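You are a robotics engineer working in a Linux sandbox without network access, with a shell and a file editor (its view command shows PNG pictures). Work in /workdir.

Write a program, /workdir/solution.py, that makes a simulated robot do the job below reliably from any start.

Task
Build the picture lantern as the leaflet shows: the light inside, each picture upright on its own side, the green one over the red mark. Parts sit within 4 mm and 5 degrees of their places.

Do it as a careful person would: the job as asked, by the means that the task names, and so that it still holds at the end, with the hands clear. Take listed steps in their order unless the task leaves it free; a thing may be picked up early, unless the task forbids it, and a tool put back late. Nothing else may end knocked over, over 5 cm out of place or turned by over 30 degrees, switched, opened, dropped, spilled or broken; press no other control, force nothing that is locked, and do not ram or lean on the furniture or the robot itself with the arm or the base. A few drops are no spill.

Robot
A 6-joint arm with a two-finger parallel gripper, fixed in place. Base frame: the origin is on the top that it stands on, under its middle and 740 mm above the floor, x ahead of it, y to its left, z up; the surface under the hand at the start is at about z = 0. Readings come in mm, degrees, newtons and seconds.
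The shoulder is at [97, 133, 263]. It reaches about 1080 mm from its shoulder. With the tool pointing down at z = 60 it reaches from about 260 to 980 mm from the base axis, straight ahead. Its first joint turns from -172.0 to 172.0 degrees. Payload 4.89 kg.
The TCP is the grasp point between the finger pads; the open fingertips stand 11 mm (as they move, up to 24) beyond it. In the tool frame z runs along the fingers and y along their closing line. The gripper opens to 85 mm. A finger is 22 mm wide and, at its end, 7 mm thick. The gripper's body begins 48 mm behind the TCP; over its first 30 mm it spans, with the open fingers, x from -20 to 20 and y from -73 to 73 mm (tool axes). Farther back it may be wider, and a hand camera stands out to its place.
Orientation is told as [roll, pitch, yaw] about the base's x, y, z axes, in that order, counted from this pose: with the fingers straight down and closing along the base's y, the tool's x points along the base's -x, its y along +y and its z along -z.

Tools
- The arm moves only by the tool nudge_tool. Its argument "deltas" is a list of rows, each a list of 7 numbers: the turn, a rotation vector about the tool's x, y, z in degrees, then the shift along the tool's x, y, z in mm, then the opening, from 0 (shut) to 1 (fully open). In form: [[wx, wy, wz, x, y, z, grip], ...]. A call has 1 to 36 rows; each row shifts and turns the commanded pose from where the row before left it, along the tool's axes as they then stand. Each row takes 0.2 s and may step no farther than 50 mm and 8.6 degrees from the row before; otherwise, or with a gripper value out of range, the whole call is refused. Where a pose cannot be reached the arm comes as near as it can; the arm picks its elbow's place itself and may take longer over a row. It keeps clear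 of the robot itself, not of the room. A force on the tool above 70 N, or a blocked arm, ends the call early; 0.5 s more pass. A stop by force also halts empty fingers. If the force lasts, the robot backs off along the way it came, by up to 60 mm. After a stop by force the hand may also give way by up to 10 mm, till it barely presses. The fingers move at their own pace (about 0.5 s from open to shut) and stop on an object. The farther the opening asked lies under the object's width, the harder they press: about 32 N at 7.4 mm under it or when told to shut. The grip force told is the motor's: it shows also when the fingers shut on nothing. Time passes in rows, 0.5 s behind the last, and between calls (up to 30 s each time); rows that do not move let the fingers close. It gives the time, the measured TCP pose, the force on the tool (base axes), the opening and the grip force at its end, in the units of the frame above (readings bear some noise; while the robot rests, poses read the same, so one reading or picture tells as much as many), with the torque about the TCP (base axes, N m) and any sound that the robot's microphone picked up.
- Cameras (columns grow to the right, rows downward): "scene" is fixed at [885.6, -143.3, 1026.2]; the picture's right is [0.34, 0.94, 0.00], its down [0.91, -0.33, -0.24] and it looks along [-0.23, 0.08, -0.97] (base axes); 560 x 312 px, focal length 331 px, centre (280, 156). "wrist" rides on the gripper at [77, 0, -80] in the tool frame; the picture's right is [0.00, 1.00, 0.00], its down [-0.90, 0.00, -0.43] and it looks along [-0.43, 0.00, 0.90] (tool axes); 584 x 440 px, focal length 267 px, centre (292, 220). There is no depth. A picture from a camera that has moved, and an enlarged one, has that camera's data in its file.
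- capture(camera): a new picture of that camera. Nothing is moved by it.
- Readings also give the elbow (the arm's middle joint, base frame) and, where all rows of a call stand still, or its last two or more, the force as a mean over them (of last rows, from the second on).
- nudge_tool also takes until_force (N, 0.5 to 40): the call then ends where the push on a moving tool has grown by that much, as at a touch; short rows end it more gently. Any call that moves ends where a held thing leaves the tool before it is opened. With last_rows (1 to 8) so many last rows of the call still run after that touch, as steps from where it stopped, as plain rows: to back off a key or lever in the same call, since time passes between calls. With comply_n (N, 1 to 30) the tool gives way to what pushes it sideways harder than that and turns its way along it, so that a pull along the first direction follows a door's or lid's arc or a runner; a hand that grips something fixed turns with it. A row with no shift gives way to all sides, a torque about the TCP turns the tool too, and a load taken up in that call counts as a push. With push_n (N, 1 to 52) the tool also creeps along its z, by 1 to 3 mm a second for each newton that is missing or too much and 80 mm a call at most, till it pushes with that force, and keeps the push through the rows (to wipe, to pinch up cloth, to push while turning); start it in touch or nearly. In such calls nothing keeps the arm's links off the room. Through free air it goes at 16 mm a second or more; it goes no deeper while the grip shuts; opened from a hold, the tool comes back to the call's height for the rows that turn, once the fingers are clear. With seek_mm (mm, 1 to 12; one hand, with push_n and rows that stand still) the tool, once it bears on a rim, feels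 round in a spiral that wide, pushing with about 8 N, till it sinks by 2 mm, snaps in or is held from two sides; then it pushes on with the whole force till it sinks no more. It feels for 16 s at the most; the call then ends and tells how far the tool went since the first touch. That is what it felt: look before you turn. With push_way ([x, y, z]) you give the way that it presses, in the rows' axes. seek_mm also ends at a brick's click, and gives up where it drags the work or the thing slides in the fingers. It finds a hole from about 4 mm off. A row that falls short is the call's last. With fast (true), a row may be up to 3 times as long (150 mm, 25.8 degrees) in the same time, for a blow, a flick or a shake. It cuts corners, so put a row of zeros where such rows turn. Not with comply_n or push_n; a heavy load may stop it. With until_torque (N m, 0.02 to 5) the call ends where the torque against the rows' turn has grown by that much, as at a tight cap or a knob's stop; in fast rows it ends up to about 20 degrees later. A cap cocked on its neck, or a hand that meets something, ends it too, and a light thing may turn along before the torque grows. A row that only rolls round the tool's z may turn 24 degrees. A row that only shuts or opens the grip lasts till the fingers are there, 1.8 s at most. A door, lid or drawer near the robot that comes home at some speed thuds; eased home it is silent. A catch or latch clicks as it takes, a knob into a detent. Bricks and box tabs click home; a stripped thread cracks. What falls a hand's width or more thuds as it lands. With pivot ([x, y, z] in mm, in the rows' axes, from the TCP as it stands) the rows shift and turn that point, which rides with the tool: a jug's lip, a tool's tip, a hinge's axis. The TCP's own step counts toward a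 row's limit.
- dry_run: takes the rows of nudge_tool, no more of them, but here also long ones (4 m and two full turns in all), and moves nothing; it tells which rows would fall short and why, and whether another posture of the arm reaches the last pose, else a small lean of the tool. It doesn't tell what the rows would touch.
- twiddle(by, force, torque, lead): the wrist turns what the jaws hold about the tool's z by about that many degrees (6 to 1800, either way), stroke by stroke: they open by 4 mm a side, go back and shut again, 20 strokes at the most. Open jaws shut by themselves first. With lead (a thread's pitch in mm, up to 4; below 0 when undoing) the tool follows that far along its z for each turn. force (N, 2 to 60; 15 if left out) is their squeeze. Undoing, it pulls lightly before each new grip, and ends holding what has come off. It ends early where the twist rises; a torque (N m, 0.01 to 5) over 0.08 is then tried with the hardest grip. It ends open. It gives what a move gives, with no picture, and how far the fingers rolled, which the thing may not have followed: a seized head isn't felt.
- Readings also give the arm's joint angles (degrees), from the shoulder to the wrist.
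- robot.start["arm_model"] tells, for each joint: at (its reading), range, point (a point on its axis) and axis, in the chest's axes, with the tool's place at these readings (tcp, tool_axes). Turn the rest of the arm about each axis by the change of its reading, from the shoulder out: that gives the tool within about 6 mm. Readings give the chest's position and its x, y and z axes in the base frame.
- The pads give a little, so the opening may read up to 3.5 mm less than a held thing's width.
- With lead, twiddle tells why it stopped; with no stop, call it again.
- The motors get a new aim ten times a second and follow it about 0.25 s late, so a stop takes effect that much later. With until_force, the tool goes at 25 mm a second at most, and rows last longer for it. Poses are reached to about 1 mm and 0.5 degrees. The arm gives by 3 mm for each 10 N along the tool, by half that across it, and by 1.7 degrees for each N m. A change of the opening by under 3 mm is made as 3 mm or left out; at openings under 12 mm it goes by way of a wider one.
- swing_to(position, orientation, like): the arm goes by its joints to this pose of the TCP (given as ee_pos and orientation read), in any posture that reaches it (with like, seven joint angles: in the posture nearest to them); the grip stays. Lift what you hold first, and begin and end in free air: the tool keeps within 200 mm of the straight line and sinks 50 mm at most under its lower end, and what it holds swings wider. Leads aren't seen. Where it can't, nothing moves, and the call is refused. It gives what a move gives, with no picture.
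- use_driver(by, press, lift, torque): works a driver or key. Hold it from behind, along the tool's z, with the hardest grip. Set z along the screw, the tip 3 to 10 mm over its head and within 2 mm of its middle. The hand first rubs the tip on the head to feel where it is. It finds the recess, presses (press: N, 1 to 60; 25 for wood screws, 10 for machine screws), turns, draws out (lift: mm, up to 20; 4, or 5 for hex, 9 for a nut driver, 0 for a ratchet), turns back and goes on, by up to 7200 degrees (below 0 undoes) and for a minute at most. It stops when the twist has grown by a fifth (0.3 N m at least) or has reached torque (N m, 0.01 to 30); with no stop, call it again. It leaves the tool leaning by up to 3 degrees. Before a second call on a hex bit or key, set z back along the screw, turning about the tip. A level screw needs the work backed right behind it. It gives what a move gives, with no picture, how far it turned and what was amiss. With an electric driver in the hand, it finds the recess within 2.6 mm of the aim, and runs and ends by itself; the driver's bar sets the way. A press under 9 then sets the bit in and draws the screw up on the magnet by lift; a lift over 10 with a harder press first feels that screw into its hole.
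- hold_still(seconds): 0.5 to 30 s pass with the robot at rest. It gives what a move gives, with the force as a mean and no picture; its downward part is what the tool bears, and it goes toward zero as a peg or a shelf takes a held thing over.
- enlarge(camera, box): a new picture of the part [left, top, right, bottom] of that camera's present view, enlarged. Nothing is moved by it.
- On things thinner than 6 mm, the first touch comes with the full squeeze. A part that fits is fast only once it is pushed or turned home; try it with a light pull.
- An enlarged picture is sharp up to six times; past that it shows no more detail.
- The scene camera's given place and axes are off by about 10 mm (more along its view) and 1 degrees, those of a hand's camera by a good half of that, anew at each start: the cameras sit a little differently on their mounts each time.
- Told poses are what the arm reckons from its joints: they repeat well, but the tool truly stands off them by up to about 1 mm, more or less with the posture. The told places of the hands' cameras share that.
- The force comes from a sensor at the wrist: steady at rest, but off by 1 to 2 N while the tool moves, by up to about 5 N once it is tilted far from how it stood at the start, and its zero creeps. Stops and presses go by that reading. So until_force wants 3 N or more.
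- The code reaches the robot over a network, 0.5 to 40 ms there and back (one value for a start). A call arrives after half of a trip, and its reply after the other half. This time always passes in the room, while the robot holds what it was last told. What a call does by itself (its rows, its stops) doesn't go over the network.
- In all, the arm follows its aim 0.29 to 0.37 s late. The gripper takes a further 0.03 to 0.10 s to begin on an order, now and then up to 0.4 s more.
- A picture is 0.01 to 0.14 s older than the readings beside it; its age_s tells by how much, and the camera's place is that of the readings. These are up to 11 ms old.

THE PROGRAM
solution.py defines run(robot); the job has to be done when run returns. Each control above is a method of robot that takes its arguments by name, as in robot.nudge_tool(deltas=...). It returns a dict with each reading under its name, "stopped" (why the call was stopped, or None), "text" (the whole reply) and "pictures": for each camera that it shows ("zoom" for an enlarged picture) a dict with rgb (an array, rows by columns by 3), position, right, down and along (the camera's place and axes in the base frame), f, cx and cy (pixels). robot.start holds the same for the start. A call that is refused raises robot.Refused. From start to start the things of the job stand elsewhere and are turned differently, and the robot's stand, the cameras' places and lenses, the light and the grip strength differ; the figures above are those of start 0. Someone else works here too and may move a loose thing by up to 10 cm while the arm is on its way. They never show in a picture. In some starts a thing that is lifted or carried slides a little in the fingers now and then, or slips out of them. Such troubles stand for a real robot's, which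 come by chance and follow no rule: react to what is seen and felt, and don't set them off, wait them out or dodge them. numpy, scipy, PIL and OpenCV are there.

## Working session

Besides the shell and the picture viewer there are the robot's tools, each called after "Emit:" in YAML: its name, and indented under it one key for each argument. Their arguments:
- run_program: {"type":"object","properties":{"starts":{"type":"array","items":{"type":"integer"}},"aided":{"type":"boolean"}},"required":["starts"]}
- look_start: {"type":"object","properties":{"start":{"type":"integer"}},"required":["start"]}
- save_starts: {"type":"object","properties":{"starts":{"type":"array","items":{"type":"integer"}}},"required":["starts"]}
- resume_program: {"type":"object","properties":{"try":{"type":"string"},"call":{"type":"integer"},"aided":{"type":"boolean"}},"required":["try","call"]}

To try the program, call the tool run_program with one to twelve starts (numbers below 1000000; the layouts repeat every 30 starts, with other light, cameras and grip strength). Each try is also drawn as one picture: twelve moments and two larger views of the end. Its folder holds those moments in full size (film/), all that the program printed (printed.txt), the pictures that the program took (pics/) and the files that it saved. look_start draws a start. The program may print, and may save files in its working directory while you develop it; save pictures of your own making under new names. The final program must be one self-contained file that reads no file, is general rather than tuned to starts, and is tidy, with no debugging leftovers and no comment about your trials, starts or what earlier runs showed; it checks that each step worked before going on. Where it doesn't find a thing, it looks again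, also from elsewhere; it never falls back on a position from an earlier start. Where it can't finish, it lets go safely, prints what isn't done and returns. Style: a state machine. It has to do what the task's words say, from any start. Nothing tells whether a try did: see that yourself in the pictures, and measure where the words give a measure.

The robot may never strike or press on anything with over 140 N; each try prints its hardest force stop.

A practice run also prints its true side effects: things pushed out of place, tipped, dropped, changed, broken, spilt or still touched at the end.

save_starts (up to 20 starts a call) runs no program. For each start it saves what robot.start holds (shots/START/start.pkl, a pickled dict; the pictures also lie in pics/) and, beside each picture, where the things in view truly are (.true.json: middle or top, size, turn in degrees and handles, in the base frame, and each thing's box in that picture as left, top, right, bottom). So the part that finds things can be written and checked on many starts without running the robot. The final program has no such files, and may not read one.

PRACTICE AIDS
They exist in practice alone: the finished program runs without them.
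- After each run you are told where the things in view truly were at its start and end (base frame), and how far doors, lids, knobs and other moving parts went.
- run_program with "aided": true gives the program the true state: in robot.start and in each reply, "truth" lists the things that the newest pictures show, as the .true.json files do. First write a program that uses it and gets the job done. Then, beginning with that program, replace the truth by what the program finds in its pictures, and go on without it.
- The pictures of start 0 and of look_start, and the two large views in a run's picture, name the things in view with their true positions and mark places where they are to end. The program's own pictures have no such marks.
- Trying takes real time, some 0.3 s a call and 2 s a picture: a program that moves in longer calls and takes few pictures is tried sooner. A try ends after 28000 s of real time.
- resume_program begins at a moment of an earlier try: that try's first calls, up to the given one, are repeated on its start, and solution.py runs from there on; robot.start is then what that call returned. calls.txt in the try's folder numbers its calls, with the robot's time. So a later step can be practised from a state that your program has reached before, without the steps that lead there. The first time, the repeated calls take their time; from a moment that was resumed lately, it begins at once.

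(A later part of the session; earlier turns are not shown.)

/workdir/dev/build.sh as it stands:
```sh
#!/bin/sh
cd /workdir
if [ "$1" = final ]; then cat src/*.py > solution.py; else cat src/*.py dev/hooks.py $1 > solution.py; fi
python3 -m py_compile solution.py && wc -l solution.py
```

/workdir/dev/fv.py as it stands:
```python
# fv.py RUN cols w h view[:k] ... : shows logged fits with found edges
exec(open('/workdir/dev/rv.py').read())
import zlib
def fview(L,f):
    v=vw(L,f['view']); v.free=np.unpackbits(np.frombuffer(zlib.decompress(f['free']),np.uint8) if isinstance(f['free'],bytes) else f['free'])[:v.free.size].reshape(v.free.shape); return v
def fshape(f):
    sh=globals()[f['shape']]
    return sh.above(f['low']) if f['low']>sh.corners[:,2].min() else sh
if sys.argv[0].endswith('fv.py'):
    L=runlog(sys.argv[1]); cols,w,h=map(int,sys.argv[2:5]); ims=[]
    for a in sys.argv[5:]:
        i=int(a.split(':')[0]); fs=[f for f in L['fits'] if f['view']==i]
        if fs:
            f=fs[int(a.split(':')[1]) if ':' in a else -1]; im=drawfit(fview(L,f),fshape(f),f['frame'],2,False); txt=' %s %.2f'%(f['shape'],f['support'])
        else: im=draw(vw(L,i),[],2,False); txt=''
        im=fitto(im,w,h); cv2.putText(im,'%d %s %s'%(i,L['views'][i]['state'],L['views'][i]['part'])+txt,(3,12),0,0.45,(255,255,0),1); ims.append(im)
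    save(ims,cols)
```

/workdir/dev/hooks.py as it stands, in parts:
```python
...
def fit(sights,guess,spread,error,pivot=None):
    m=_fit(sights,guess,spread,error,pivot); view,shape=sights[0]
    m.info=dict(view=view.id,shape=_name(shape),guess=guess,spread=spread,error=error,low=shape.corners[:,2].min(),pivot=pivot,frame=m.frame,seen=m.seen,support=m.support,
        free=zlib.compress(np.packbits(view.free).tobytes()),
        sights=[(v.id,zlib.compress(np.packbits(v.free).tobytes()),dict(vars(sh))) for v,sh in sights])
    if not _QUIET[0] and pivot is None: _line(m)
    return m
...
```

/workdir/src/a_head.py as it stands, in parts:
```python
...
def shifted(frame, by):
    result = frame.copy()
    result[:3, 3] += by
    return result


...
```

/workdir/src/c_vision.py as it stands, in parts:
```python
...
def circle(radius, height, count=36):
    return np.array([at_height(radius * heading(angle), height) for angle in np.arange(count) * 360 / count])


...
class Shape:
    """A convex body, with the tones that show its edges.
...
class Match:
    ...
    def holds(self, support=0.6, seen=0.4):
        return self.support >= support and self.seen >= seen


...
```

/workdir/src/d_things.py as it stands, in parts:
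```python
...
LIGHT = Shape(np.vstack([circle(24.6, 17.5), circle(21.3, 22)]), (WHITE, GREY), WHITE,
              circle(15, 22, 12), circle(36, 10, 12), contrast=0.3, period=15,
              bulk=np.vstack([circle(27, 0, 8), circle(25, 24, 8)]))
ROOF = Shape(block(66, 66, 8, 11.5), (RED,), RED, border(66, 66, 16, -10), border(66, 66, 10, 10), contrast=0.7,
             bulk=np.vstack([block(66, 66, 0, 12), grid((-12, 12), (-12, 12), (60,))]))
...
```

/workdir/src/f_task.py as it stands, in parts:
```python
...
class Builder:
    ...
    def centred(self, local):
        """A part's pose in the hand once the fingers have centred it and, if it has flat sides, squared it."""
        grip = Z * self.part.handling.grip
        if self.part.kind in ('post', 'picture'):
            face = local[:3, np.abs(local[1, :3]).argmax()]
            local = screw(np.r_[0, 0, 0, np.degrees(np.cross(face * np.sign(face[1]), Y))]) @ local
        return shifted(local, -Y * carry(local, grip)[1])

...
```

```bash
cd /workdir && cat src/f_task.py
```

```text
# ----------------------------------------------------------- state machine

class State(Enum):
    FIND_LEAFLET = auto()
    MOVE_LEAFLET = auto()
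    FIND_BASE = auto()
    CALIBRATE = auto()
    SURVEY = auto()
    CHOOSE = auto()
    SEARCH = auto()
    APPROACH = auto()
    GRASP = auto()
    CARRY = auto()
    SEAT = auto()
    CHECK = auto()
    RECOVER = auto()
    RETURN_LEAFLET = auto()
    GIVE_UP = auto()
    DONE = auto()


OVER_LEAFLET = 430.0
OVER_PARTS = 175.0
SHOULDER_SWEEP = 250.0
ON_TABLE = (20, 20, 0, 0, 0, 10)
SEAT_AIMS = [0 * X, 0 * X, 1.5 * X, -1.5 * X, 1.5 * Y, -1.5 * Y, 3 * X, -3 * X]


class Builder:
    """Each state is a method that does its step, checks it and names the next state."""

    def __init__(self, robot):
        self.robot = robot
        self.arm = Arm(robot)
        self.eye = Eye(robot, self.arm)
        self.leaflet, self.base, self.tray = Thing('leaflet', LEAFLET), Thing('base', BASE), Thing('tray', TRAY)
        self.parts = [Part(*step) for step in STEPS]
        self.part = None
        self.goal = self.origin = None
        self.leaflet_shift = np.zeros(3)
        self.visits, self.troubles = Counter(), Counter()

    def run(self):
        state = State.FIND_LEAFLET
        while state is not State.DONE:
            self.visits[state, self.part] += 1
            try:
                if self.visits[state, self.part] > 12:
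                    raise Trouble('there is no headway')
                state = getattr(self, state.name.lower())()
            except (Trouble, self.robot.Refused) as trouble:
                state = self.after_trouble(state, trouble)
        self.report()

    def after_trouble(self, state, trouble):
        print('%s%s: %s' % (state.name, ' (%s)' % self.part.name if self.part else '', trouble))
        self.troubles[state, self.part] += 1
        if self.troubles[state, self.part] >= (len(SEAT_AIMS) if state is State.SEAT else 4):
            return State.DONE if state in (State.GIVE_UP, State.RETURN_LEAFLET) else State.GIVE_UP
        return State.RECOVER if self.part and state is not State.GIVE_UP else state

    def report(self):
        missing = [part.name for part in self.parts if part.bearer is not self.base]
        if length(self.leaflet_shift) > 25:
            missing.append('leaflet back in its place')
        print('Not done: %s.' % ', '.join(missing) if missing else 'The lantern is built.')

    # ---- what is known

    def others(self, *but):
        things = [self.leaflet, self.base] + self.parts
        return [thing for thing in things if thing.local is not None and thing not in but]

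    def unhidden(self, view, thing):
        """The view with all that may hide the thing, or merge with it, masked."""
        return view.behind(other.solid for other in self.others(thing, self.base))

    def clear_height(self, tool=None, held=None):
        """The TCP's height at which the hand, with what it holds, passes over all but the leaflet."""
        top = max([thing.solid[:, 2].max() for thing in self.others(self.leaflet, held)] + [126])
        hang = 25.0
        if held is not None:
            hang = max(hang, tool[2, 3] - carry(tool @ held.local, held.shape.bulk)[:, 2].min())
        return top + 24 + hang

    def first_in_reach(self, options, route=lambda option: [option]):
        for option in options:
            if self.arm.reaches(*route(option)):
                return option
        raise Trouble('the arm does not reach there')

    def lookouts(self):
        """Goes to one high viewpoint after another in front of the leaflet, and gives the view from each."""
        desk = shifted(self.leaflet.frame, -self.leaflet_shift)
        for along, ahead, turn in ((0, 300, -90), (60, 380, 90), (-200, 330, -90), (250, 280, -90)):
            target = carry(desk, (along, -ahead, 0))
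            for distance in (620, 520):
                tool = self.eye.viewpoint(target, yaw_of(desk) + turn, distance, pitch=-4 if turn < 0 else 15)
                if self.arm.reaches(*self.arm.route(tool, OVER_LEAFLET)):
                    self.arm.travel(tool, OVER_LEAFLET)
                    yield target, self.eye.look().behind([self.leaflet.solid])
                    break

    # ---- the leaflet, which may stand where the shoulder has to swing

    def find_leaflet(self):
        self.arm.rise(OVER_LEAFLET)
        for view in self.first_views():
            for match in spot(view, LEAFLET, 500 * X, 600, 20, (30, 30, 20, 2, 2, 10))[:1]:
                if self.face_leaflet(upright(match.frame)):
                    return State.MOVE_LEAFLET
        raise Trouble('the leaflet was not found')

    def first_views(self):
        yield View(self.robot.capture(camera='scene')['pictures']['scene'])
        for turn in (120, 40, -40, -120):
            self.arm.move(hand_pose(self.arm.place, self.arm.swing(self.arm.aim) + turn))
            yield self.eye.look()

    def face_leaflet(self, frame):
        """Looks at the leaflet from its front and notes its pose; tells whether it was there."""
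        self.arm.travel(hand_pose(carry(frame, (90, -90, OVER_LEAFLET)), yaw_of(frame) + 90, 5), OVER_LEAFLET)
        spread = (20, 20, self.eye.doubt, 1, 1, 10)
        for match in spot(self.eye.look(), LEAFLET, place_of(frame), 140, 10, spread, yaw_of(frame) + span(30, 4)):
            self.leaflet.put(upright(match.frame))
            return True
        return False

    def slide_leaflet(self, by):
        """Takes the leaflet by its top edge and draws it over the table."""
        arm = self.arm
        board = self.leaflet.frame @ BOARD
        up = board[:3, 1]
        grip = hand_pose(carry(board, (100, 156, -1.5)), yaw_of(self.leaflet.frame), roll=-30)
        arm.asked_opening = 60
        arm.move(shifted(grip, Z * 110), shifted(grip, up * 50))
        start = arm.place
        try:
            if arm.feel(-50 * up, 8, speed=25):
                raise Trouble('the fingers struck the leaflet')
            arm.set_opening(0)
            if not 1 < arm.opening < 8:
                raise Trouble('the leaflet is not between the fingers')
            arm.move(shifted(arm.aim, Z), shifted(arm.aim, Z + by), shifted(arm.aim, by), speed=60)
        finally:
            moved = at_height(arm.place - start + 50 * up, 0) * (arm.asked_opening == 0)
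            self.leaflet_shift += moved
            self.leaflet.put(shifted(self.leaflet.frame, moved))
            arm.set_opening(60)
            arm.move(shifted(arm.aim, up * 60), shifted(arm.aim, up * 60 + Z * 110))
            arm.asked_opening = FULL_OPENING

    def move_leaflet(self):
        frame = self.leaflet.frame
        upper_part = carry(frame @ BOARD, grid(np.linspace(-210, 210, 15), (70, 110, 150), (0,)))
        away = heading(yaw_of(frame) + 15)
        for distance in range(0, 200, 10):
            if np.linalg.norm((upper_part + distance * away - self.arm.shoulder)[:, :2], axis=1).min() > SHOULDER_SWEEP:
                break
        if distance <= (20 if self.leaflet_shift.any() else 0):
            return State.FIND_BASE
        self.slide_leaflet((distance + 10) * away)
        if not self.face_leaflet(self.leaflet.frame):
            return State.FIND_LEAFLET
        return State.MOVE_LEAFLET

    def return_leaflet(self):
        self.part = None
        if length(self.leaflet_shift) > 10:
            if not self.face_leaflet(self.leaflet.frame):
                raise Trouble('the leaflet was not found')
            self.slide_leaflet(-self.leaflet_shift)
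            return State.RETURN_LEAFLET
        return State.DONE

    # ---- finding things

    def marked_side(self, view, frame):
        """The base's pose, turned so that the red mark is on its own side, or None if no mark shows."""
        turned = [frame @ pose(yaw=yaw) for yaw in (0, 90, 180, 270)]
        redness = [np.mean(view.colours(carry(each, RED_MARK)) @ RED) for each in turned]
        return turned[int(np.argmax(redness))] if max(redness) > np.median(redness) + 0.4 else None

    def find_base(self):
        for target, view in self.lookouts():
            for match in spot(view, BASE, target, 500, 10, ON_TABLE):
                frame = self.marked_side(view, match.frame)
                if frame is not None:
                    self.base.put(frame)
                    return State.CALIBRATE
        raise Trouble('the base was not found')

    def calibrate(self):
        """Finds how the wrist camera truly sits, from views of the base."""
        views, frames = [], []
        first = nearest(yaw_of(self.base.frame), self.arm.swing(hand_pose(place_of(self.base.frame), 0)) - 90, 90)
        for turn, aside, height in ((90, 90, 280), (0, 0, 180), (90, -55, 180), (180, 0, 180)):
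            over = pose(place_of(self.base.frame), first + turn)
            self.arm.travel(hand_pose(carry(over, (35, aside, height)), first + turn), OVER_PARTS)
            views.append(self.eye.look(self.base.solid, 25))
            matches = spot(views[-1], BASE, place_of(over), 40, 5, (20, 20, 10, 1, 1, 10),
                           yaw_of(self.base.frame) + span(8, 4), count=2)
            if not matches:
                return State.FIND_BASE
            frames.append(matches[0].frame)
        mount, match = calibrate(views, BASE, frames)
        frame = self.marked_side(views[1], match.frame)
        if frame is None or not match.holds():
            return State.FIND_BASE
        self.eye.mount, self.eye.doubt = mount, 1.0
        self.base.put(frame)
        return State.SURVEY

    def survey(self):
        light, roof = self.parts[0], self.parts[-1]
        for target, view in self.lookouts():
            if self.tray.local is None:
                self.find_tray(view, target)
            for part in (roof, light):
                if part.local is None:
                    self.find_loose(part, view, target, 700)
            if all(part.local is not None for part in self.parts):
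                return State.CHOOSE
        raise Trouble('not all parts were found')

    def find_tray(self, view, around):
        """Finds the tray that bears the posts, and tells the pictures on it apart by their colours."""
        shafts = np.vstack([carry(holder, grid((0,), (0,), (60, 85, 110))) for holder in POST_HOLDERS])
        for match, turn in itertools.product(spot(view, TRAY, around, 600, 10, ON_TABLE, count=4), (0, 180)):
            frame = match.frame @ pose(yaw=turn)
            grey = np.median(view.colours(carry(frame, TRAY.inner)), 0)
            if np.mean((view.colours(carry(frame, shafts)) - grey).max(1) < -0.4) > 0.7:
                break
        else:
            return
        view = self.eye.look(carry(frame, block(130, 100, 0, 100)), 10)
        frame = fit([(view, TRAY)], frame, ON_TABLE, 5).frame
        grey = np.median(view.colours(carry(frame, TRAY.inner)), 0)
        face = grid(span(24, 6), (0,), np.arange(40, 80, 5))
        tints = np.array([np.mean(view.colours(carry(frame @ slot, face)) - grey, 0) for slot in PANEL_SLOTS])
        tints -= tints.mean(1, keepdims=True)
        pictures = [part for part in self.parts if part.kind == 'picture']
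        hues = np.array([HUES[part.name] for part in pictures], float)
        likeness = hues @ tints.T / np.outer(np.linalg.norm(hues, axis=1), np.linalg.norm(tints, axis=1) + 0.05)
        slots = linear_sum_assignment(likeness, maximize=True)[1]
        if likeness[range(4), slots].min() > 0.4:
            self.tray.put(frame)
            posts = [part for part in self.parts if part.kind == 'post']
            for part, place in zip(posts + pictures, POST_HOLDERS + [PANEL_SLOTS[slot] for slot in slots]):
                part.put(frame @ place, self.tray)

    def find_loose(self, part, view, around, reach):
        """Finds the light or the roof, on the table or on a tray; tells whether it did."""
        view = view.behind(thing.solid for thing in self.others(part))
        light = part.kind == 'light'
        spread = (20, 20, 2, 0, 0, 0 if light else 10)
        for match in spot(view, part.shape, at_height(around, 2), reach, 6 if light else 10, spread, count=10):
            if match.holds(0.8, 0.6):
                part.put(match.frame)
                return True
        return False

    def track(self, thing, view):
        """Notes where the base or the tray now stands; tells whether it was found."""
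        posts = [part for part in self.parts if part.kind == 'post' and part.bearer is self.base]
        if thing is not self.base or len(posts) < 4:
            posts = []

        def refit(frame, error):
            before = thing.frame
            thing.put(frame)
            sights = [(self.unhidden(view, thing), thing.shape)]
            sights += [(view.behind(other.solid for other in self.others(post)), replace(POST.above(20), offset=place_of(post.seat)))
                       for post in posts]
            match = fit(sights, frame, (5, 5, 0, 0, 0, 2), error)
            thing.put(match.frame if match.holds(0.6, 0.15) else before)
            return match.holds(0.6, 0.15)

        if refit(thing.frame, 4):
            return True
        view = self.eye.look()
        yaws = yaw_of(thing.frame) + span(40, 4)
        return any(refit(frame, 10) for _, frame in view.search(thing.shape, place_of(thing.frame), 130, 6, yaws))

    # ---- one part after another

    def choose(self):
        self.part = next((part for part in self.parts if part.bearer is not self.base), None)
        if self.part is None:
            return State.RETURN_LEAFLET
        return State.SEARCH if self.part.local is None else State.APPROACH

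    def search(self):
        part = self.part
        if part.kind in ('post', 'picture'):
            self.eye.look()
            for turn in (0, 90):
                try:
                    self.arm.travel(self.arm.drawn_in(self.eye.viewpoint(place_of(part.frame), yaw_of(self.tray.frame)+turn, 330)), 250)
                    self.eye.look(part.solid, 100)
                except Trouble:
                    pass
            return State.GIVE_UP
        part.put(None)
        for target, view in self.lookouts():
            if part.kind in ('light', 'roof') and self.find_loose(part, view, target, 700):
                return State.APPROACH
        raise Trouble('it was not found')

    def plan_grasp(self):
        """The grasp, in the part's frame, that keeps best clear of other things and is within reach."""
        part, arm = self.part, self.arm
        points = cloud(thing.solid for thing in self.others(part))
        options = []
        for yaw in np.arange(0, 360, part.shape.period):
            for pitch in (0, 10, -10, 20, -20) if part.kind == 'picture' else (0,):
                grasp = hand_pose(Z * part.handling.grip, yaw, pitch)
                tool = part.frame @ grasp
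                cost = arm.twist(tool) / 60 + abs(pitch) / 3 + max(0, 15 - hand_gap(tool, part.handling.opening, points))
                options.append((cost, len(options), grasp))

        def route(grasp):
            tool = part.frame @ grasp
            over = shifted(tool, Z * (self.clear_height() - tool[2, 3]))
            return arm.route(over, over[2, 3]) + [tool, shifted(tool, Z * (self.clear_height() - 25))]

        return self.first_in_reach([grasp for *_, grasp in sorted(options)], route)

    def approach(self):
        """Brings the open hand right over the part, looking again after each move."""
        part, arm = self.part, self.arm
        grasp = self.plan_grasp()
        arm.asked_opening = part.handling.opening
        tool = part.frame @ grasp
        arm.travel(shifted(tool, Z * (max(OVER_PARTS, tool[2, 3] + 55) - tool[2, 3])), self.clear_height())
        for _ in range(3):
            if not self.sight():
                return State.SEARCH
            self.goal = part.frame @ grasp
            way = place_of(self.goal) - arm.place
            if length(way[:2]) > 6 or length(unscrew(inverse(arm.pose) @ self.goal)[3:]) > 5:
                return State.APPROACH
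            if -way[2] < 100:
                return State.GRASP
            if arm.descend(self.goal, np.zeros(3), 60, 8, speed=50):
                raise Trouble('the hand met something on its way down')
        raise Trouble('the hand did not get over it')

    def sight(self):
        """Measures the part from above; tells whether it was found."""
        part = self.part
        if part.bearer is self.tray:
            before = part.frame
            view = self.eye.look(np.vstack([part.solid, self.tray.solid]), 5)
            if not self.track(self.tray, view):
                return False
            if length(place_of(part.frame) - place_of(before)) > 10:
                return True
            sights = [(self.unhidden(view, part), part.shape.above(16))]
            match = best(fit(sights, part.frame @ pose(roll=lean), (1.5, 1.5, 0.3, 1, 0.5, 1), 2)
                         for lean in (span(5, 1.7) if part.kind == 'picture' else (0,)))
        else:
            view = self.eye.look(part.solid, 25)
            match = fit([(self.unhidden(view, part), part.shape)], part.frame, (5, 5, 3, 0, 0, 3 * (part.kind == 'roof')), 7)
        if match.holds(0.4 if part.bearer is self.tray else 0.7, 0.2):
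            part.put(match.frame, part.bearer)
            return True
        return part.kind in ('light', 'roof') and self.find_loose(part, self.eye.look(), place_of(part.frame), 150)

    def grasp(self):
        part, arm = self.part, self.arm
        arm.move(shifted(self.goal, Z * (arm.place[2] - self.goal[2, 3])), speed=50)
        if arm.descend(self.goal, np.zeros(3), 12, 6, speed=25) or arm.descend(self.goal, np.zeros(3), 0, 6):
            raise Trouble('the fingers met something')
        arm.set_opening(0)
        if not self.holding():
            raise Trouble('it is not between the fingers')
        self.origin = part.frame
        part.put(part.frame, arm)
        part.local = self.centred(part.local)
        arm.shift(Z * 25, speed=40)
        return State.CARRY

    def centred(self, local):
        """A part's pose in the hand once the fingers have centred it and, if it has flat sides, squared it."""
        grip = Z * self.part.handling.grip
        if self.part.kind in ('post', 'picture'):
            face = local[:3, np.abs(local[1, :3]).argmax()]
            local = screw(np.r_[0, 0, 0, np.degrees(np.cross(face * np.sign(face[1]), Y))]) @ local
        return shifted(local, -Y * carry(local, grip)[1])

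    def holding(self):
        width = self.part.handling.width
        return self.arm.asked_opening == 0 and max(1, width - 4) < self.arm.opening < width + 4

    def plan_seat(self):
        """The part's seat on the base, in the turn that suits the wrist and the camera best."""
        part, arm = self.part, self.arm
        options = []
        for yaw in np.arange(0, 360, part.shape.period):
            seat = part.seat @ pose(yaw=yaw)
            tool = self.base.frame @ seat @ inverse(part.local)
            cost = arm.twist(tool) / 60
            if part.kind == 'post':
                cost += 5 * (tool[:3, 0] @ (place_of(tool) - place_of(self.base.frame)) > 0)
            if part.kind == 'picture':
                cost += 5 * (yaw != 0)
            options.append((cost, len(options), seat))

        def route(seat):
            tool = self.base.frame @ seat @ inverse(part.local)
            return arm.route(tool, self.clear_height(tool, part))

        return self.first_in_reach([seat for *_, seat in sorted(options)], route)

    def carry(self):
        """Takes the part to the base, and measures both."""
        part, arm = self.part, self.arm
        seat = self.plan_seat()
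        tool = self.base.frame @ seat @ inverse(part.local)
        height = self.clear_height(tool, part)
        aside = {'light': -45, 'roof': -128}.get(part.kind, 0) * tool[:3, 0]
        arm.travel(shifted(tool, aside + Z * (height - tool[2, 3])), height, speed=150)
        before = self.base.frame
        if not self.track(self.base, self.eye.look(self.base.solid, 15)):
            raise Trouble('the base is not in sight')
        if length(place_of(self.base.frame) - place_of(before)) > 10:
            return State.CARRY
        self.measure_held()
        self.goal = self.base.frame @ seat @ inverse(part.local)
        return State.SEAT

    def measure_held(self):
        part, arm = self.part, self.arm
        if not self.holding():
            raise Trouble('it has left the fingers')
        view = self.eye.look(np.vstack([part.solid, part.solid - 25 * Z]), 6, masked=part.kind != 'picture')
        matches = [fit([(view, part.shape)], shifted(part.frame, -slide * Z), (1.5, 1, 2, 0.5, 1, 0.5), 3, pivot=arm.pose)
                   for slide in np.arange(0, 28, 4)]
        matches[0].merit += 0.04
        match = best(matches)
        if match.holds(0.6, 0.2):
            part.put(match.frame, arm)

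    def seat(self):
        """Feels the part down into its seat; after a miss it aims a little to one side."""
        part, arm = self.part, self.arm
        goal = self.goal @ pose(SEAT_AIMS[self.troubles[State.SEAT, part] % len(SEAT_AIMS)])
        foot, entry = place_of(part.local), part.handling.entry
        arm.move(lifted(goal, arm.place[2]), speed=100)
        for height, force, speed in ((entry + 16, 6, 50), (entry + 6, 6, 20), (entry - 4, 6, 10)):
            if arm.descend(goal, foot, height, force, speed):
                break
        else:
            arm.feel(-Z * (entry + 2), 9, speed=15)
        short = (carry(arm.pose, foot) - carry(goal, foot))[2]
        slid = length(foot) - part.handling.grip
        if not self.holding() or short < -3.5 or (short > 3.5 and short + slid > part.handling.play):
            raise Trouble('it stopped %.0f mm over its seat' % short)
        part.put(part.frame)
        self.let_go()
        return State.CHECK

    def let_go(self):
        self.arm.set_opening(self.part.handling.opening - 4)
        self.arm.shift(Z * 35, speed=50)
        self.arm.rise(self.clear_height())

    def check(self):
        """Looks whether the part sits in its place."""
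        part = self.part
        view = self.eye.look(np.vstack([part.solid, self.base.solid]), 10)
        turn = nearest(yaw_of(inverse(self.base.frame @ part.seat) @ part.frame), 0, 360)
        seat = self.base.frame @ part.seat @ pose(yaw=turn - nearest(turn, 0, part.shape.period))
        shape = part.shape.above(20) if part.kind in ('post', 'picture') else part.shape
        match = fit([(view, shape)], seat, (2, 2, 2, 1, 1, 1), 3)
        middle = part.shape.bulk.mean(0)
        off = length(carry(match.frame, middle) - carry(seat, middle))
        if not match.holds(0.4, 0.2) or off > 3.5 or length(unscrew(inverse(seat) @ match.frame)[3:]) > 4:
            print('it does not sit in its place',part.name,match.support,match.seen,off)
        part.put(seat, self.base)
        return State.CHOOSE

    def recover(self):
        part, arm = self.part, self.arm
        if part.bearer is arm and self.holding():
            arm.rise(self.clear_height(arm.pose, part), speed=50)
            return State.CARRY
        if part.bearer is arm:
            part.put(self.origin, self.tray if part.kind in ('post', 'picture') else None)
            self.eye.look()
        arm.set_opening(part.handling.opening)
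        arm.rise(self.clear_height(), speed=50)
        return State.CHOOSE

    def give_up(self):
        self.arm.set_opening(FULL_OPENING)
        self.arm.rise(250)
        return State.RETURN_LEAFLET


def run(robot):
    Builder(robot).run()
```

```bash
cd /workdir && ls runs | tail -20; d=$(ls -d runs/014*34); ls $d; cat $d/printed.txt; grep -n "orange" $d/trace.txt | head -30
```

```text
011_start23
011_start27
011_start29
011_start3
011_start5
012_start12
013_start30
013_start37
013_start49
013_start55
014_start31
014_start32
014_start33
014_start34
014_start35
014_start36
014_start38
014_start39
014_start40
014_start41
calls.txt
film
film.png
log.pkl
pics
printed.txt
solution.py
trace.txt
CARRY (orange picture): a move ended early (stopped in row 9: the held thing left the tool; the commanded pose is now the measured one)
CARRY (orange picture): a move ended early (stopped in row 14: the held thing left the tool; the commanded pose is now the measured one)
GRASP (orange picture): it is not between the fingers
GRASP (orange picture): it is not between the fingers
Not done: orange picture, yellow picture, green picture, roof.
calls 229 pictures 48 real s 389
238:APPROACH orange picture call 156
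246:GRASP orange picture call 162
252:CARRY orange picture call 167
255:RECOVER orange picture call 169
257:CHOOSE orange picture call 171
258:APPROACH orange picture call 171
266:GRASP orange picture call 177
272:CARRY orange picture call 182
275:RECOVER orange picture call 184
277:CHOOSE orange picture call 186
278:APPROACH orange picture call 186
285:GRASP orange picture call 191
291:RECOVER orange picture call 195
294:CHOOSE orange picture call 197
295:APPROACH orange picture call 197
302:GRASP orange picture call 202
308:RECOVER orange picture call 206
311:CHOOSE orange picture call 208
312:APPROACH orange picture call 208
320:SEARCH orange picture call 214
323:GIVE_UP orange picture call 219
326:RETURN_LEAFLET orange picture call 221
```

```bash
cd /workdir && cat dev/rv.py dev/fv2.py dev/load.py
```

```text
exec(open('/workdir/dev/load.py').read())
def runlog(name):
    L=pickle.load(open(glob.glob('/workdir/runs/%s*/log.pkl'%name if 'start' not in name else '/workdir/runs/%s/log.pkl'%name)[0],'rb'))
    for v in L['views']: v['pic']['rgb']=cv2.imdecode(v['pic']['rgb'],1)
    return L
def vw(L,i):
    e=L['views'][i]; v=View(e['pic'],e['mount'])
    return v.behind([carry(e['tool'],s) for s in hand_solids(e['opening'],e['doubt'])]) if e['tool'] is not None and e['pic']['rgb'].shape[0]==440 else v
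if __name__=='__main__' and sys.argv[0].endswith('rv.py'):
    L=runlog(sys.argv[1]); sc=float(sys.argv[2]); cols=int(sys.argv[3]); ids=[]
    for a in sys.argv[4:]:
        ids+=list(range(int(a.split('-')[0]),int(a.split('-')[1])+1)) if '-' in a else [int(a)]
    ims=[]
    for i in ids:
        if i>=len(L['views']): break
        v=vw(L,i); fs=[(globals()[f['shape']],f['frame']) for f in L['fits'] if f['view']==i and f['shape']!='?']
        im=draw(v,fs,2,False); im=cv2.resize(im,None,fx=sc/2,fy=sc/2,interpolation=cv2.INTER_AREA)
        cv2.putText(im,'%d %s %s'%(i,L['views'][i]['state'],L['views'][i]['part']),(3,12),0,0.45,(255,255,0),1); ims.append(im)
    save(ims,cols)
# fv2.py cols w h run:view[:k] ... : logged fits with all their sights
exec(open('/workdir/dev/fv.py').read())
def sights_of(L,f):
    out=[]
    for vid,free,sh in f['sights']:
        v=vw(L,vid); v.free=np.unpackbits(np.frombuffer(zlib.decompress(free),np.uint8))[:v.free.size].reshape(v.free.shape)
        out.append((v,Shape(**{k:x for k,x in sh.items() if k in Shape.__dataclass_fields__})))
    return out
def drawall(ss,fr,sc=2):
    im=draw(ss[0][0],[],sc)
    scale=max(v.scale_at(fr@pose(sh.corners.mean(0))) for v,sh in ss); slack=max(1.5,0.6*scale)
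    for v,sh in ss:
        if v.rgb is not ss[0][0].rgb and not np.array_equal(v.rgb,ss[0][0].rgb): continue
        pts,_=v.outline(sh,fr); px=v.project(carry(fr,pts))
        for p in px[v.pick(v.free,px)>0]: cv2.circle(im,tuple(int(x) for x in (p+.5)*sc),2,(0,0,255),-1)
        e=v.trace(sh,fr,1.6*slack)
        for p,m in zip(v.project(carry(fr,e.points)),e.misses(fr)): cv2.circle(im,tuple(int(x) for x in (p+.5)*sc),2,(0,255,0) if abs(m)<slack else (0,255,255),-1)
    return im
_C={}
def RL(r):
    if r not in _C: _C[r]=runlog(r)
    return _C[r]
if sys.argv[0].endswith('fv2.py'):
    cols,w,h=map(int,sys.argv[1:4]); ims=[]
    for a in sys.argv[4:]:
        a=a.split(':'); L=RL(a[0]); i=int(a[1]); fs=[f for f in L['fits'] if f['view']==i]
        if fs and not (len(a)>2 and a[2]=='n'):
            f=fs[int(a[2]) if len(a)>2 else 0]; im=drawall(sights_of(L,f),f['frame']); txt=' %s %.2f'%(f['shape'],f['support'])
        else: im=draw(vw(L,i),[],2,False); txt=''
        im=fitto(im,w,h); cv2.putText(im,'%s %d %s %s'%(a[0][9:],i,L['views'][i]['state'],L['views'][i]['part'])+txt,(3,12),0,0.45,(255,255,0),1); ims.append(im)
    save(ims,cols)
import pickle,glob,json,time,sys,os
G={}
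for f in sorted(glob.glob('/workdir/src/*.py')):
    exec(compile(open(f).read(),f,'exec'),globals())
np.set_printoptions(precision=2,suppress=True,linewidth=200)
LOGS={int(f.split('start')[1]):f for f in ['runs/010_start20']+['runs/011_start%d'%s for s in (12,2,29,3,23,27,5,14)]}
def getlog(s): return pickle.load(open('/workdir/'+LOGS[s]+'/log.pkl','rb'))
def T(tr,n): return [t for t in tr if t['name']==n]
def tpose(t,z=None):
    return pose(at_height(t['centre'],t['foot_top_z'][0] if z is None else z),t['yaw'])
def wview(e,mount=np.eye(4),margin=1.5):
    return View(e['pic'],mount).behind([carry(e['tool'],s) for s in hand_solids(e['opening'],margin)])
def draw(view,items,sc=1,mask=True):
    im=view.rgb[...,::-1].copy()
    if mask: im[view.free==0]=im[view.free==0]*0.75+np.array([60,0,30])
    im=cv2.resize(np.uint8(np.clip(im,0,255)),None,fx=sc,fy=sc,interpolation=cv2.INTER_CUBIC)
    for shape,fr in items:
        pts,_=view.outline(shape,fr)
        for p in view.project(carry(fr,pts)):
            cv2.circle(im,tuple(int(v) for v in np.clip((p+.5)*sc,-9999,9999)),1 if sc>1 else 0,(0,255,0),-1)
    return im
def save(ims,cols,name='m'):
    h=max(i.shape[0] for i in ims); w=max(i.shape[1] for i in ims)
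    ims=[cv2.copyMakeBorder(i,0,h-i.shape[0],0,w-i.shape[1],0) for i in ims]
    while len(ims)%cols: ims.append(np.zeros_like(ims[0]))
    cv2.imwrite('/workdir/dev/%s.png'%name,np.vstack([np.hstack(ims[i:i+cols]) for i in range(0,len(ims),cols)]))
def drawfit(view,shape,fr,sc=2,crop=True):
    im=draw(view,[],sc)
    scale=view.scale_at(fr@pose(shape.corners.mean(0))); slack=max(1.5,0.6*scale)
    pts,_=view.outline(shape,fr); px=view.project(carry(fr,pts))
    for p in px: cv2.circle(im,tuple(int(v) for v in np.clip((p+.5)*sc,-9999,9999)),1,(0,0,255),-1)
    e=view.trace(shape,fr,1.6*slack); ms=e.misses(fr)
    for p,q,m in zip(view.project(carry(fr,e.points)),e.pixels,ms):
        cv2.circle(im,tuple(int(v) for v in (p+.5)*sc),1,(0,255,0) if abs(m)<slack else (0,255,255),-1)
    if crop:
        lo=np.clip(px.min(0)-15,0,None)*sc; hi=(px.max(0)+15)*sc
        im=im[int(lo[1]):int(hi[1]),int(lo[0]):int(hi[0])]
    return im
def fitto(im,w,h):
    k=min(w/im.shape[1],h/im.shape[0]); return cv2.resize(im,None,fx=k,fy=k,interpolation=cv2.INTER_AREA)
```

```bash
cd /workdir && sed -n 238,326p runs/014_start34/trace.txt | cut -c1-230; python3 dev/rv.py 014_start34 0.8 4 32-47
```

```text
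APPROACH orange picture call 156
  dry: would fall short: row 4, 5, 6 (row 4: joint 3 at its end (1 is at the shoulder); short by 14.0 mm and 5.0 degrees; no clear posture reaches the last pose from here; it does with the tool turned by [20
  dry: would fall short: row 2, 3, 4 (row 2: joint 3 at its end (1 is at the shoulder); short by 14.0 mm and 1.0 degrees; no clear posture reaches the last pose from here; it does with the tool turned by [20
  dry: would fall short: row 4, 5, 6 (row 4: joint 3 at its end (1 is at the shoulder); short by 55.0 mm and 20.0 degrees; no clear posture reaches the last pose from here; it does with the tool turned by [-
  #161 21 rows  [949.2 259.9 174.7] [  0.1 -10.1  43. ] F [-0.4  0.3 -1.1] op 15.8 t 257  
    fit v37 TRAY seen 0.46 sup 1.00 mer 0.87 d [-0.5 -0.5  0.   0.   0.   0.1] at [854.6 263.3   0. ] yaw 43.0 tilt 0.0
    fit v37 PANEL seen 0.99 sup 1.00 mer 0.98 d [ 0.4  0.4  0.   0.3  0.  -0. ] at [950.  258.3   4. ] yaw 42.9 tilt 2.0
      merits 0.14 0.11 0.14 0.66 0.98 0.94 0.09
GRASP orange picture call 162
  #163 2 rows  [951.2 257.7 175. ] [  1.8 -10.1  42.7] F [ 0.   0.3 -0.4] op 15.8 t 258  
  #164 16 rows 6 [952.6 255.4  96.3] [  1.7 -10.1  42.7] F [-0.3  0.4 -0.1] op 15.8 t 262  
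  #165 3 rows 6 [951.8 256.1  85.1] [  1.8 -10.1  42.7] F [ 0.1 -0.1  0.4] op 15.8 t 263  
  #166 1 rows  [951.7 256.2  85.2] [  1.8 -10.1  42.7] F [-0.5  0.3  0.5] op 2.9 t 264  
  #167 5 rows  [951.9 256.2 110.4] [  1.8 -10.1  42.7] F [ 0.5 -0.1 -1.4] op 2.9 t 266  
CARRY orange picture call 167
  #169 21 rows  [913.1 224.6 231.7] [ 1.8 -9.9 36.2] F [ 0.3  0.2 -0.6] op 0.0 t 269 stopped in row 9: the held thing left the tool; the commanded pose is now the measured one heard: thud | stopped in row 9: the held thing left th
  !! Trouble('a move ended early (stopped in row 9: the held thing left the tool; the commanded pose is now the measured one)')
RECOVER orange picture call 169
  #171 1 rows  [913.1 224.6 231.8] [ 1.8 -9.9 36.2] F [ 0.2  0.2 -0.5] op 15.8 t 270  
CHOOSE orange picture call 171
APPROACH orange picture call 171
  dry: would fall short: row 1, 2, 3 (row 1: joint 3 at its end (1 is at the shoulder); short by 18.0 mm and 3.0 degrees; no clear posture reaches the last pose from here; it does with the tool turned by [20
  dry: would fall short: row 4, 5, 6, 7 (row 4: joint 3 at its end (1 is at the shoulder); short by 12.0 mm and 26.0 degrees; no clear posture reaches the last pose from here; it does with the tool turned by
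  dry: would fall short: row 1, 2, 3 (row 1: joint 3 at its end (1 is at the shoulder); short by 38.0 mm and 11.0 degrees; no clear posture reaches the last pose from here)
  #176 4 rows  [951.1 256.9 174.5] [  1.7 -10.1  42.8] F [-0.1  0.3 -0.7] op 15.8 t 271  
    fit v39 TRAY seen 0.45 sup 1.00 mer 0.93 d [ 0. -0.  0.  0.  0.  0.] at [854.7 263.3   0. ] yaw 43.0 tilt 0.0
    fit v39 PANEL seen 1.00 sup 0.55 mer 0.39 d [-0.5  0.1 -0.  -0.9 -0.1  0.4] at [949.7 258.    4. ] yaw 43.3 tilt 1.1
      merits 0.16 0.38 0.36 0.39 0.33 0.18 0.15
GRASP orange picture call 177
  #178 2 rows  [951.1 256.8 174.7] [  1.2 -10.   42.9] F [ 0.  -0.1 -0.4] op 15.8 t 272  
  #179 16 rows 6 [949.9 256.3  96.3] [  1.2 -10.   42.9] F [-0.1  0.1  0.1] op 15.8 t 276  
  #180 3 rows 6 [951.4 256.6  84.9] [  1.2 -10.   42.9] F [0.1 0.2 0. ] op 15.8 t 278  
  #181 1 rows  [951.5 256.5  84.8] [  1.1 -10.   42.8] F [ 0.3 -0.2  0.3] op 2.9 t 279  
  #182 5 rows  [951.1 256.7 109.8] [  1.2 -10.   42.9] F [-0.7  0.4 -0.2] op 2.9 t 280  
CARRY orange picture call 182
  #184 21 rows  [813.3 137.5 230.3] [  0.7 -10.1  17.3] F [0.  0.  0.4] op 0.0 t 284 stopped in row 14: the held thing left the tool; the commanded pose is now the measured one heard: thud | stopped in row 14: the held thing left 
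  !! Trouble('a move ended early (stopped in row 14: the held thing left the tool; the commanded pose is now the measured one)')
RECOVER orange picture call 184
  #186 1 rows  [813.3 137.4 230.5] [  0.7 -10.   17.2] F [0.7 0.4 0. ] op 15.8 t 285  
CHOOSE orange picture call 186
APPROACH orange picture call 186
  dry: would fall short: row 1, 2, 3 (row 1: joint 3 at its end (1 is at the shoulder); short by 15.0 mm and 2.0 degrees; no clear posture reaches the last pose from here; it does with the tool turned by [21
  dry: would fall short: row 4, 5, 6 (row 4: joint 3 at its end (1 is at the shoulder); short by 22.0 mm and 16.0 degrees; no clear posture reaches the last pose from here; it does with the tool turned by [2
  #190 7 rows  [951.  257.3 174.4] [  0.9 -10.1  43.2] F [-0.2  0.1 -0.3] op 15.8 t 287  
    fit v41 TRAY seen 0.46 sup 0.92 mer 0.79 d [-0.3 -0.1  0.   0.   0.   0. ] at [854.5 263.    0. ] yaw 43.0 tilt 0.0
    fit v41 PANEL seen 1.00 sup 0.47 mer 0.35 d [ 0.4  0.1 -0.   0.   0.  -0.3] at [949.7 258.2   4. ] yaw 43.1 tilt 2.8
      merits 0.05 0.10 0.05 0.15 0.35 0.18 0.03
GRASP orange picture call 191
  #192 2 rows  [952.2 255.6 174.6] [ 2.8 -9.8 42.5] F [-0.5 -0.1 -0.2] op 15.8 t 288  
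  #193 16 rows 6 [953.6 255.1  96.1] [ 2.8 -9.8 42.5] F [-0.3  0.3 -0.2] op 15.8 t 292  
  #194 3 rows 6 [953.  254.9  85.1] [ 2.8 -9.8 42.5] F [0.2 0.1 0.7] op 15.8 t 294  
  #195 1 rows  [953.  255.   85.1] [ 2.8 -9.8 42.5] F [0.3 0.2 0.9] op 0.0 t 295  
  !! Trouble('it is not between the fingers')
RECOVER orange picture call 195
  #196 1 rows  [952.9 254.9  85. ] [ 2.8 -9.8 42.5] F [0.3 0.4 0.8] op 15.8 t 296  
  #197 10 rows  [952.5 255.1 174.9] [ 2.8 -9.8 42.5] F [-0.2 -0.3 -1.5] op 15.8 t 298  
CHOOSE orange picture call 197
APPROACH orange picture call 197
  dry: would fall short: row 1, 2, 3 (row 1: joint 3 at its end (1 is at the shoulder); short by 1.0 mm and 5.0 degrees; no clear posture reaches the last pose from here; it does with the tool turned by [20.
  dry: would fall short: row 3, 4, 5, 6, 7 (row 3: joint 3 at its end (1 is at the shoulder); short by 2.0 mm and 8.0 degrees; no clear posture reaches the last pose from here; it does with the tool turned b
  #201 2 rows  [952.5 255.1 174.7] [ 2.8 -9.8 42.5] F [-0.1 -0.3 -1. ] op 15.8 t 300  
    fit v42 TRAY seen 0.45 sup 0.92 mer 0.84 d [ 0.1 -0.3  0.   0.   0.  -0. ] at [854.8 262.9   0. ] yaw 43.0 tilt 0.0
    fit v42 PANEL seen 0.97 sup 0.45 mer 0.38 d [ 0.1  0.1 -0.  -0.8  0.  -0.1] at [949.9 258.2   4. ] yaw 43.0 tilt 3.7
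      merits 0.07 0.14 0.06 0.15 0.38 0.07 0.05
GRASP orange picture call 202
  #203 2 rows  [953.5 254.6 174.9] [  3.8 -10.1  42.4] F [-0.5  0.  -0.7] op 15.8 t 301  
  #204 16 rows 6 [953.1 254.2  96.1] [  3.8 -10.1  42.4] F [ 0.3  0.  -0.3] op 15.8 t 305  
  #205 3 rows 6 [953.1 254.2  85.4] [  3.8 -10.1  42.4] F [ 0.4  0.1 -0.3] op 15.8 t 306  
  #206 1 rows  [953.1 254.2  85.4] [  3.8 -10.1  42.4] F [ 0.4  0.1 -0.4] op 0.0 t 307  
  !! Trouble('it is not between the fingers')
RECOVER orange picture call 206
  #207 1 rows  [953.1 254.2  85.4] [  3.8 -10.1  42.4] F [ 0.5  0.2 -0.3] op 15.8 t 308  
  #208 10 rows  [953.2 254.2 174.5] [  3.8 -10.1  42.4] F [ 0.  -0.3 -0.6] op 15.8 t 311  
CHOOSE orange picture call 208
APPROACH orange picture call 208
  dry: would fall short: row 1, 2, 3 (row 1: joint 3 at its end (1 is at the shoulder); short by 2.0 mm and 5.0 degrees; no clear posture reaches the last pose from here; it does with the tool turned by [20.
  dry: would fall short: row 3, 4, 5, 6, 7 (row 3: joint 3 at its end (1 is at the shoulder); short by 2.0 mm and 8.0 degrees; no clear posture reaches the last pose from here; it does with the tool turned b
  dry: would fall short: row 1, 2, 3 (row 1: joint 3 at its end (1 is at the shoulder); short by 2.0 mm and 16.0 degrees; no clear posture reaches the last pose from here)
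  #213 2 rows  [953.3 254.3 174.5] [  3.8 -10.1  42.4] F [ 0.1 -0.4 -0.4] op 15.8 t 312  
    fit v43 TRAY seen 0.45 sup 0.92 mer 0.86 d [ 0.   0.1  0.   0.   0.  -0. ] at [854.7 263.    0. ] yaw 43.0 tilt 0.0
    fit v43 PANEL seen 0.90 sup 0.28 mer 0.22 d [ 0.1  0.8 -0.   0.5 -0.   0.2] at [949.4 258.9   4.1] yaw 43.1 tilt 5.9
      merits 0.09 0.14 0.19 0.18 0.22 0.09 0.07
SEARCH orange picture call 214
  #216 8 rows  [912.2 244.5 243.3] [-0.2 -0.1 43. ] F [0.2 0.6 0. ] op 15.8 t 314  
  #218 16 rows  [912.9 240.4 243.7] [ -0.1  -0.1 132.9] F [-0.7 -0.4  0.3] op 15.8 t 318  
GIVE_UP orange picture call 219
  #220 1 rows  [912.9 240.4 243.7] [ -0.1  -0.1 132.9] F [-0.4 -0.3  0.4] op 85.0 t 320  
  #221 2 rows  [911.1 239.4 249.8] [ -0.1  -0.1 132.9] F [0.5 0.7 0. ] op 85.0 t 321  
RETURN_LEAFLET orange picture call 221
```

View /workdir/dev/m.png

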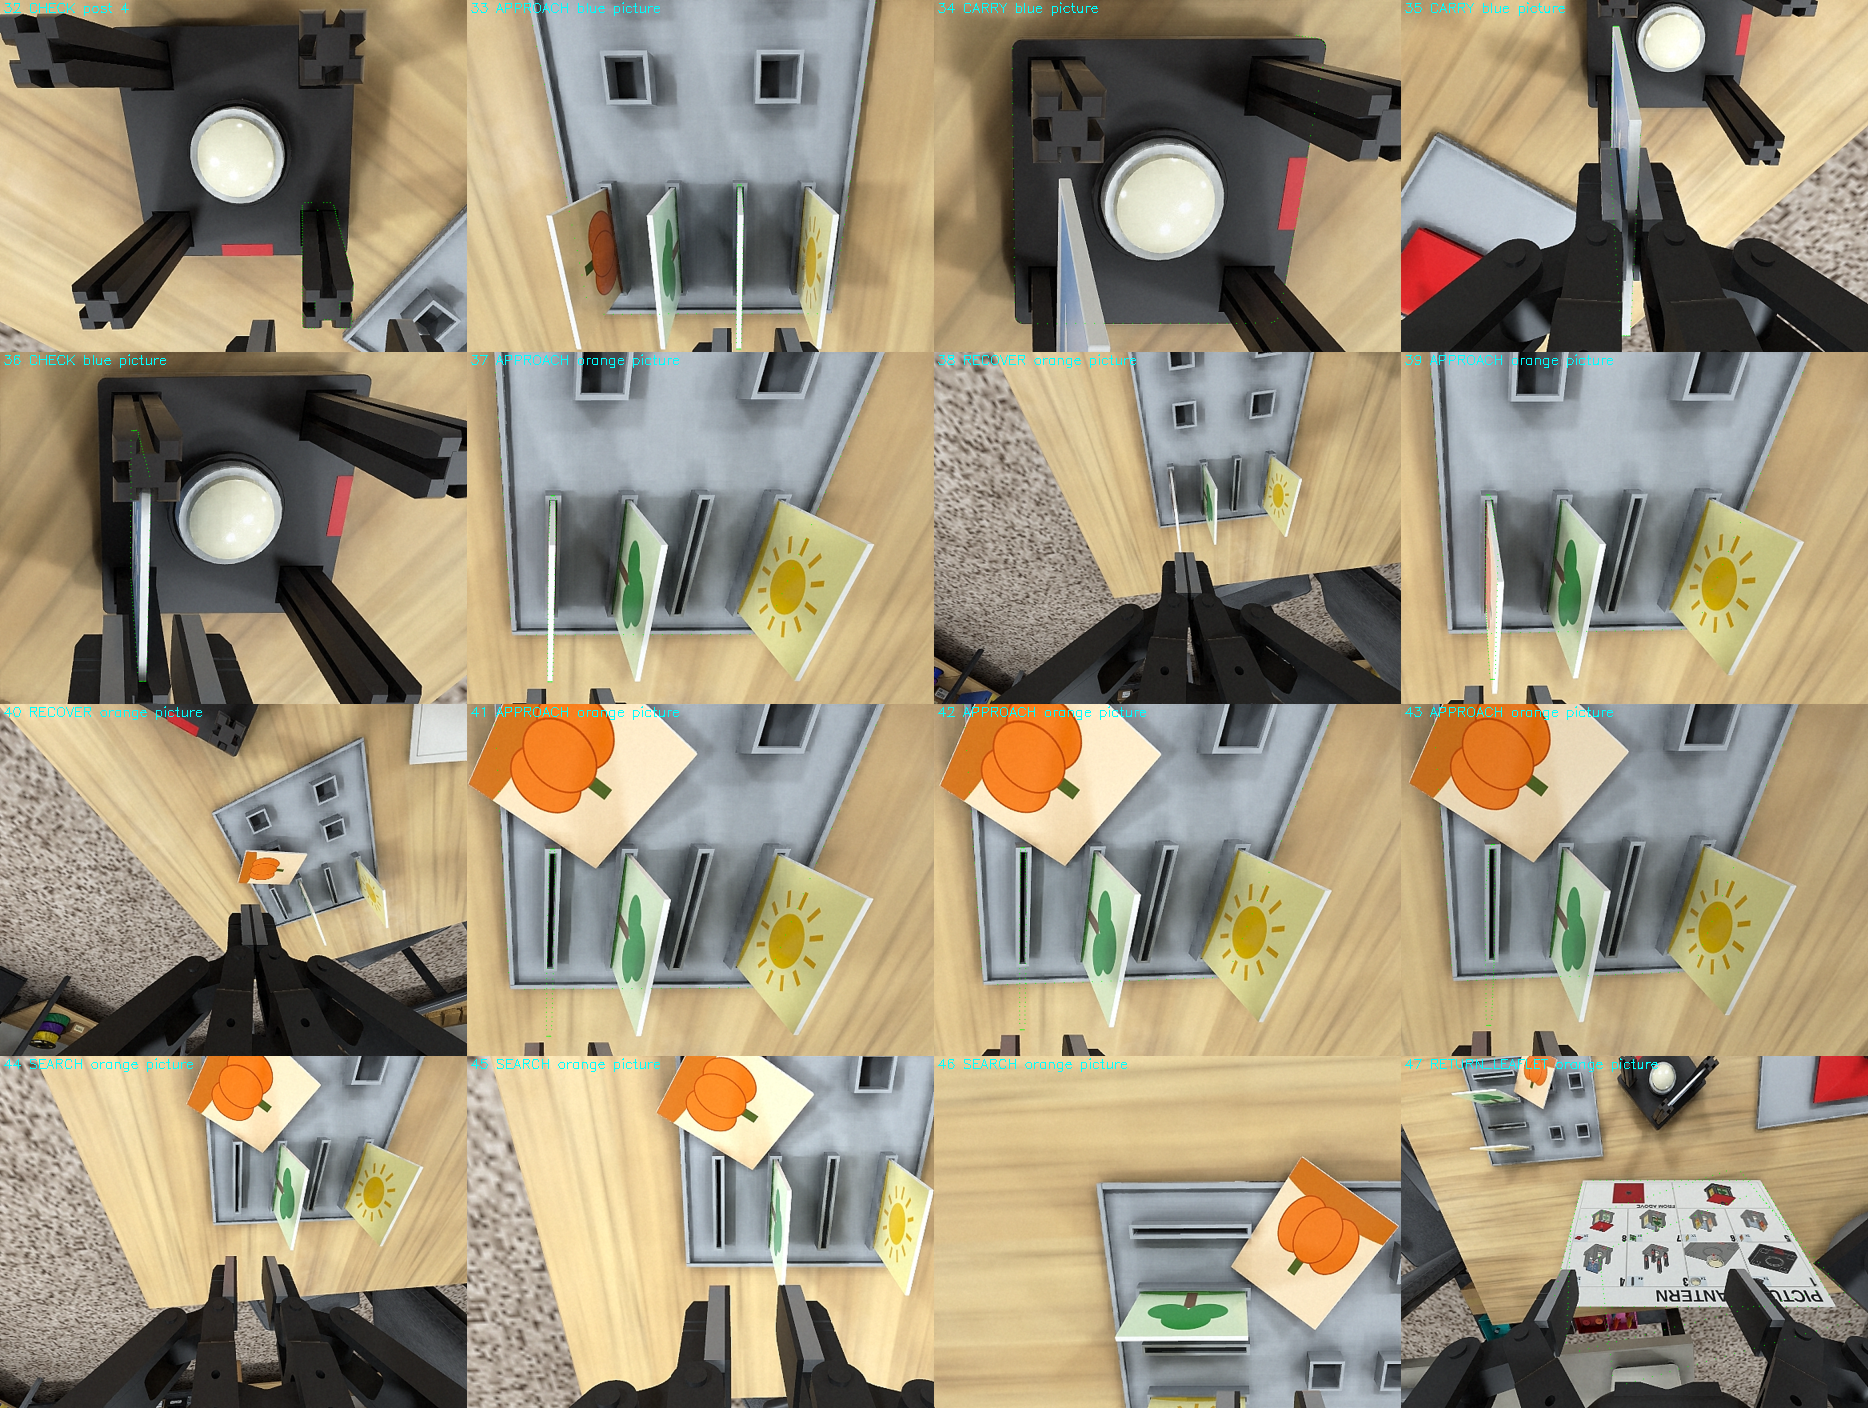

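```bash
cd /workdir && python3 - <<'E'
import re
p='src/d_things.py'; s=open(p).read()
s=s.replace("""ROOF = Shape(""","""HELD_LIGHT = replace(LIGHT, corners=np.vstack([circle(25, 2), circle(25, 16.3), circle(21.3, 20)]))
ROOF = Shape(""",1)
open(p,'w').write(s)
p='src/f_task.py'; s=open(p).read()
s=s.replace("""        posts = [part for part in self.parts if part.kind == 'post' and part.bearer is self.base]
        if thing is not self.base or len(posts) < 4:
            posts = []
""","""        crowded = thing is self.base and self.part.kind == 'roof'
        posts = [part for part in self.parts if part.kind == 'post' and crowded]
""")
s=s.replace("{'light': -45, 'roof': -128}","{'light': -45, 'picture': -30, 'roof': -128}")
s=s.replace("match.holds(0.4 if part.bearer is self.tray else 0.7, 0.2)","match.holds(0.5 if part.kind == 'post' else 0.65, 0.2)")
s=s.replace("""        part.local = self.centred(part.local)
""","""        part.local = self.taken = self.centred(part.local)
""")
s=s.replace("""        matches = [fit([(view, part.shape)], shifted(part.frame, -slide * Z), (1.5, 1, 2, 0.5, 1, 0.5), 3, pivot=arm.pose)
                   for slide in np.arange(0, 28, 4)]
""","""        sights = [(view, HELD_LIGHT if part.kind == 'light' else part.shape)]
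        spread = (1.5, 1, 2, 0.5, 0.5 if part.kind == 'light' else 1, 0.5)
        matches = [fit(sights, shifted(arm.pose @ self.taken, -slide * Z), spread, 3, pivot=arm.pose)
                   for slide in np.arange(0, 28, 4)]
""")
open(p,'w').write(s)
E
dev/build.sh; grep -h "fit v.* \(POST\|PANEL\)" runs/014*/trace.txt | awk '{print $3, int($7*10)/10}' | sort | uniq -c
```

```text
1299 solution.py
      1 PANEL 0.2
      2 PANEL 0.4
      1 PANEL 0.5
      8 PANEL 0.7
     25 PANEL 0.8
     24 PANEL 0.9
     21 PANEL 1
      2 POST 0.6
     21 POST 0.7
     43 POST 0.8
     42 POST 0.9
```

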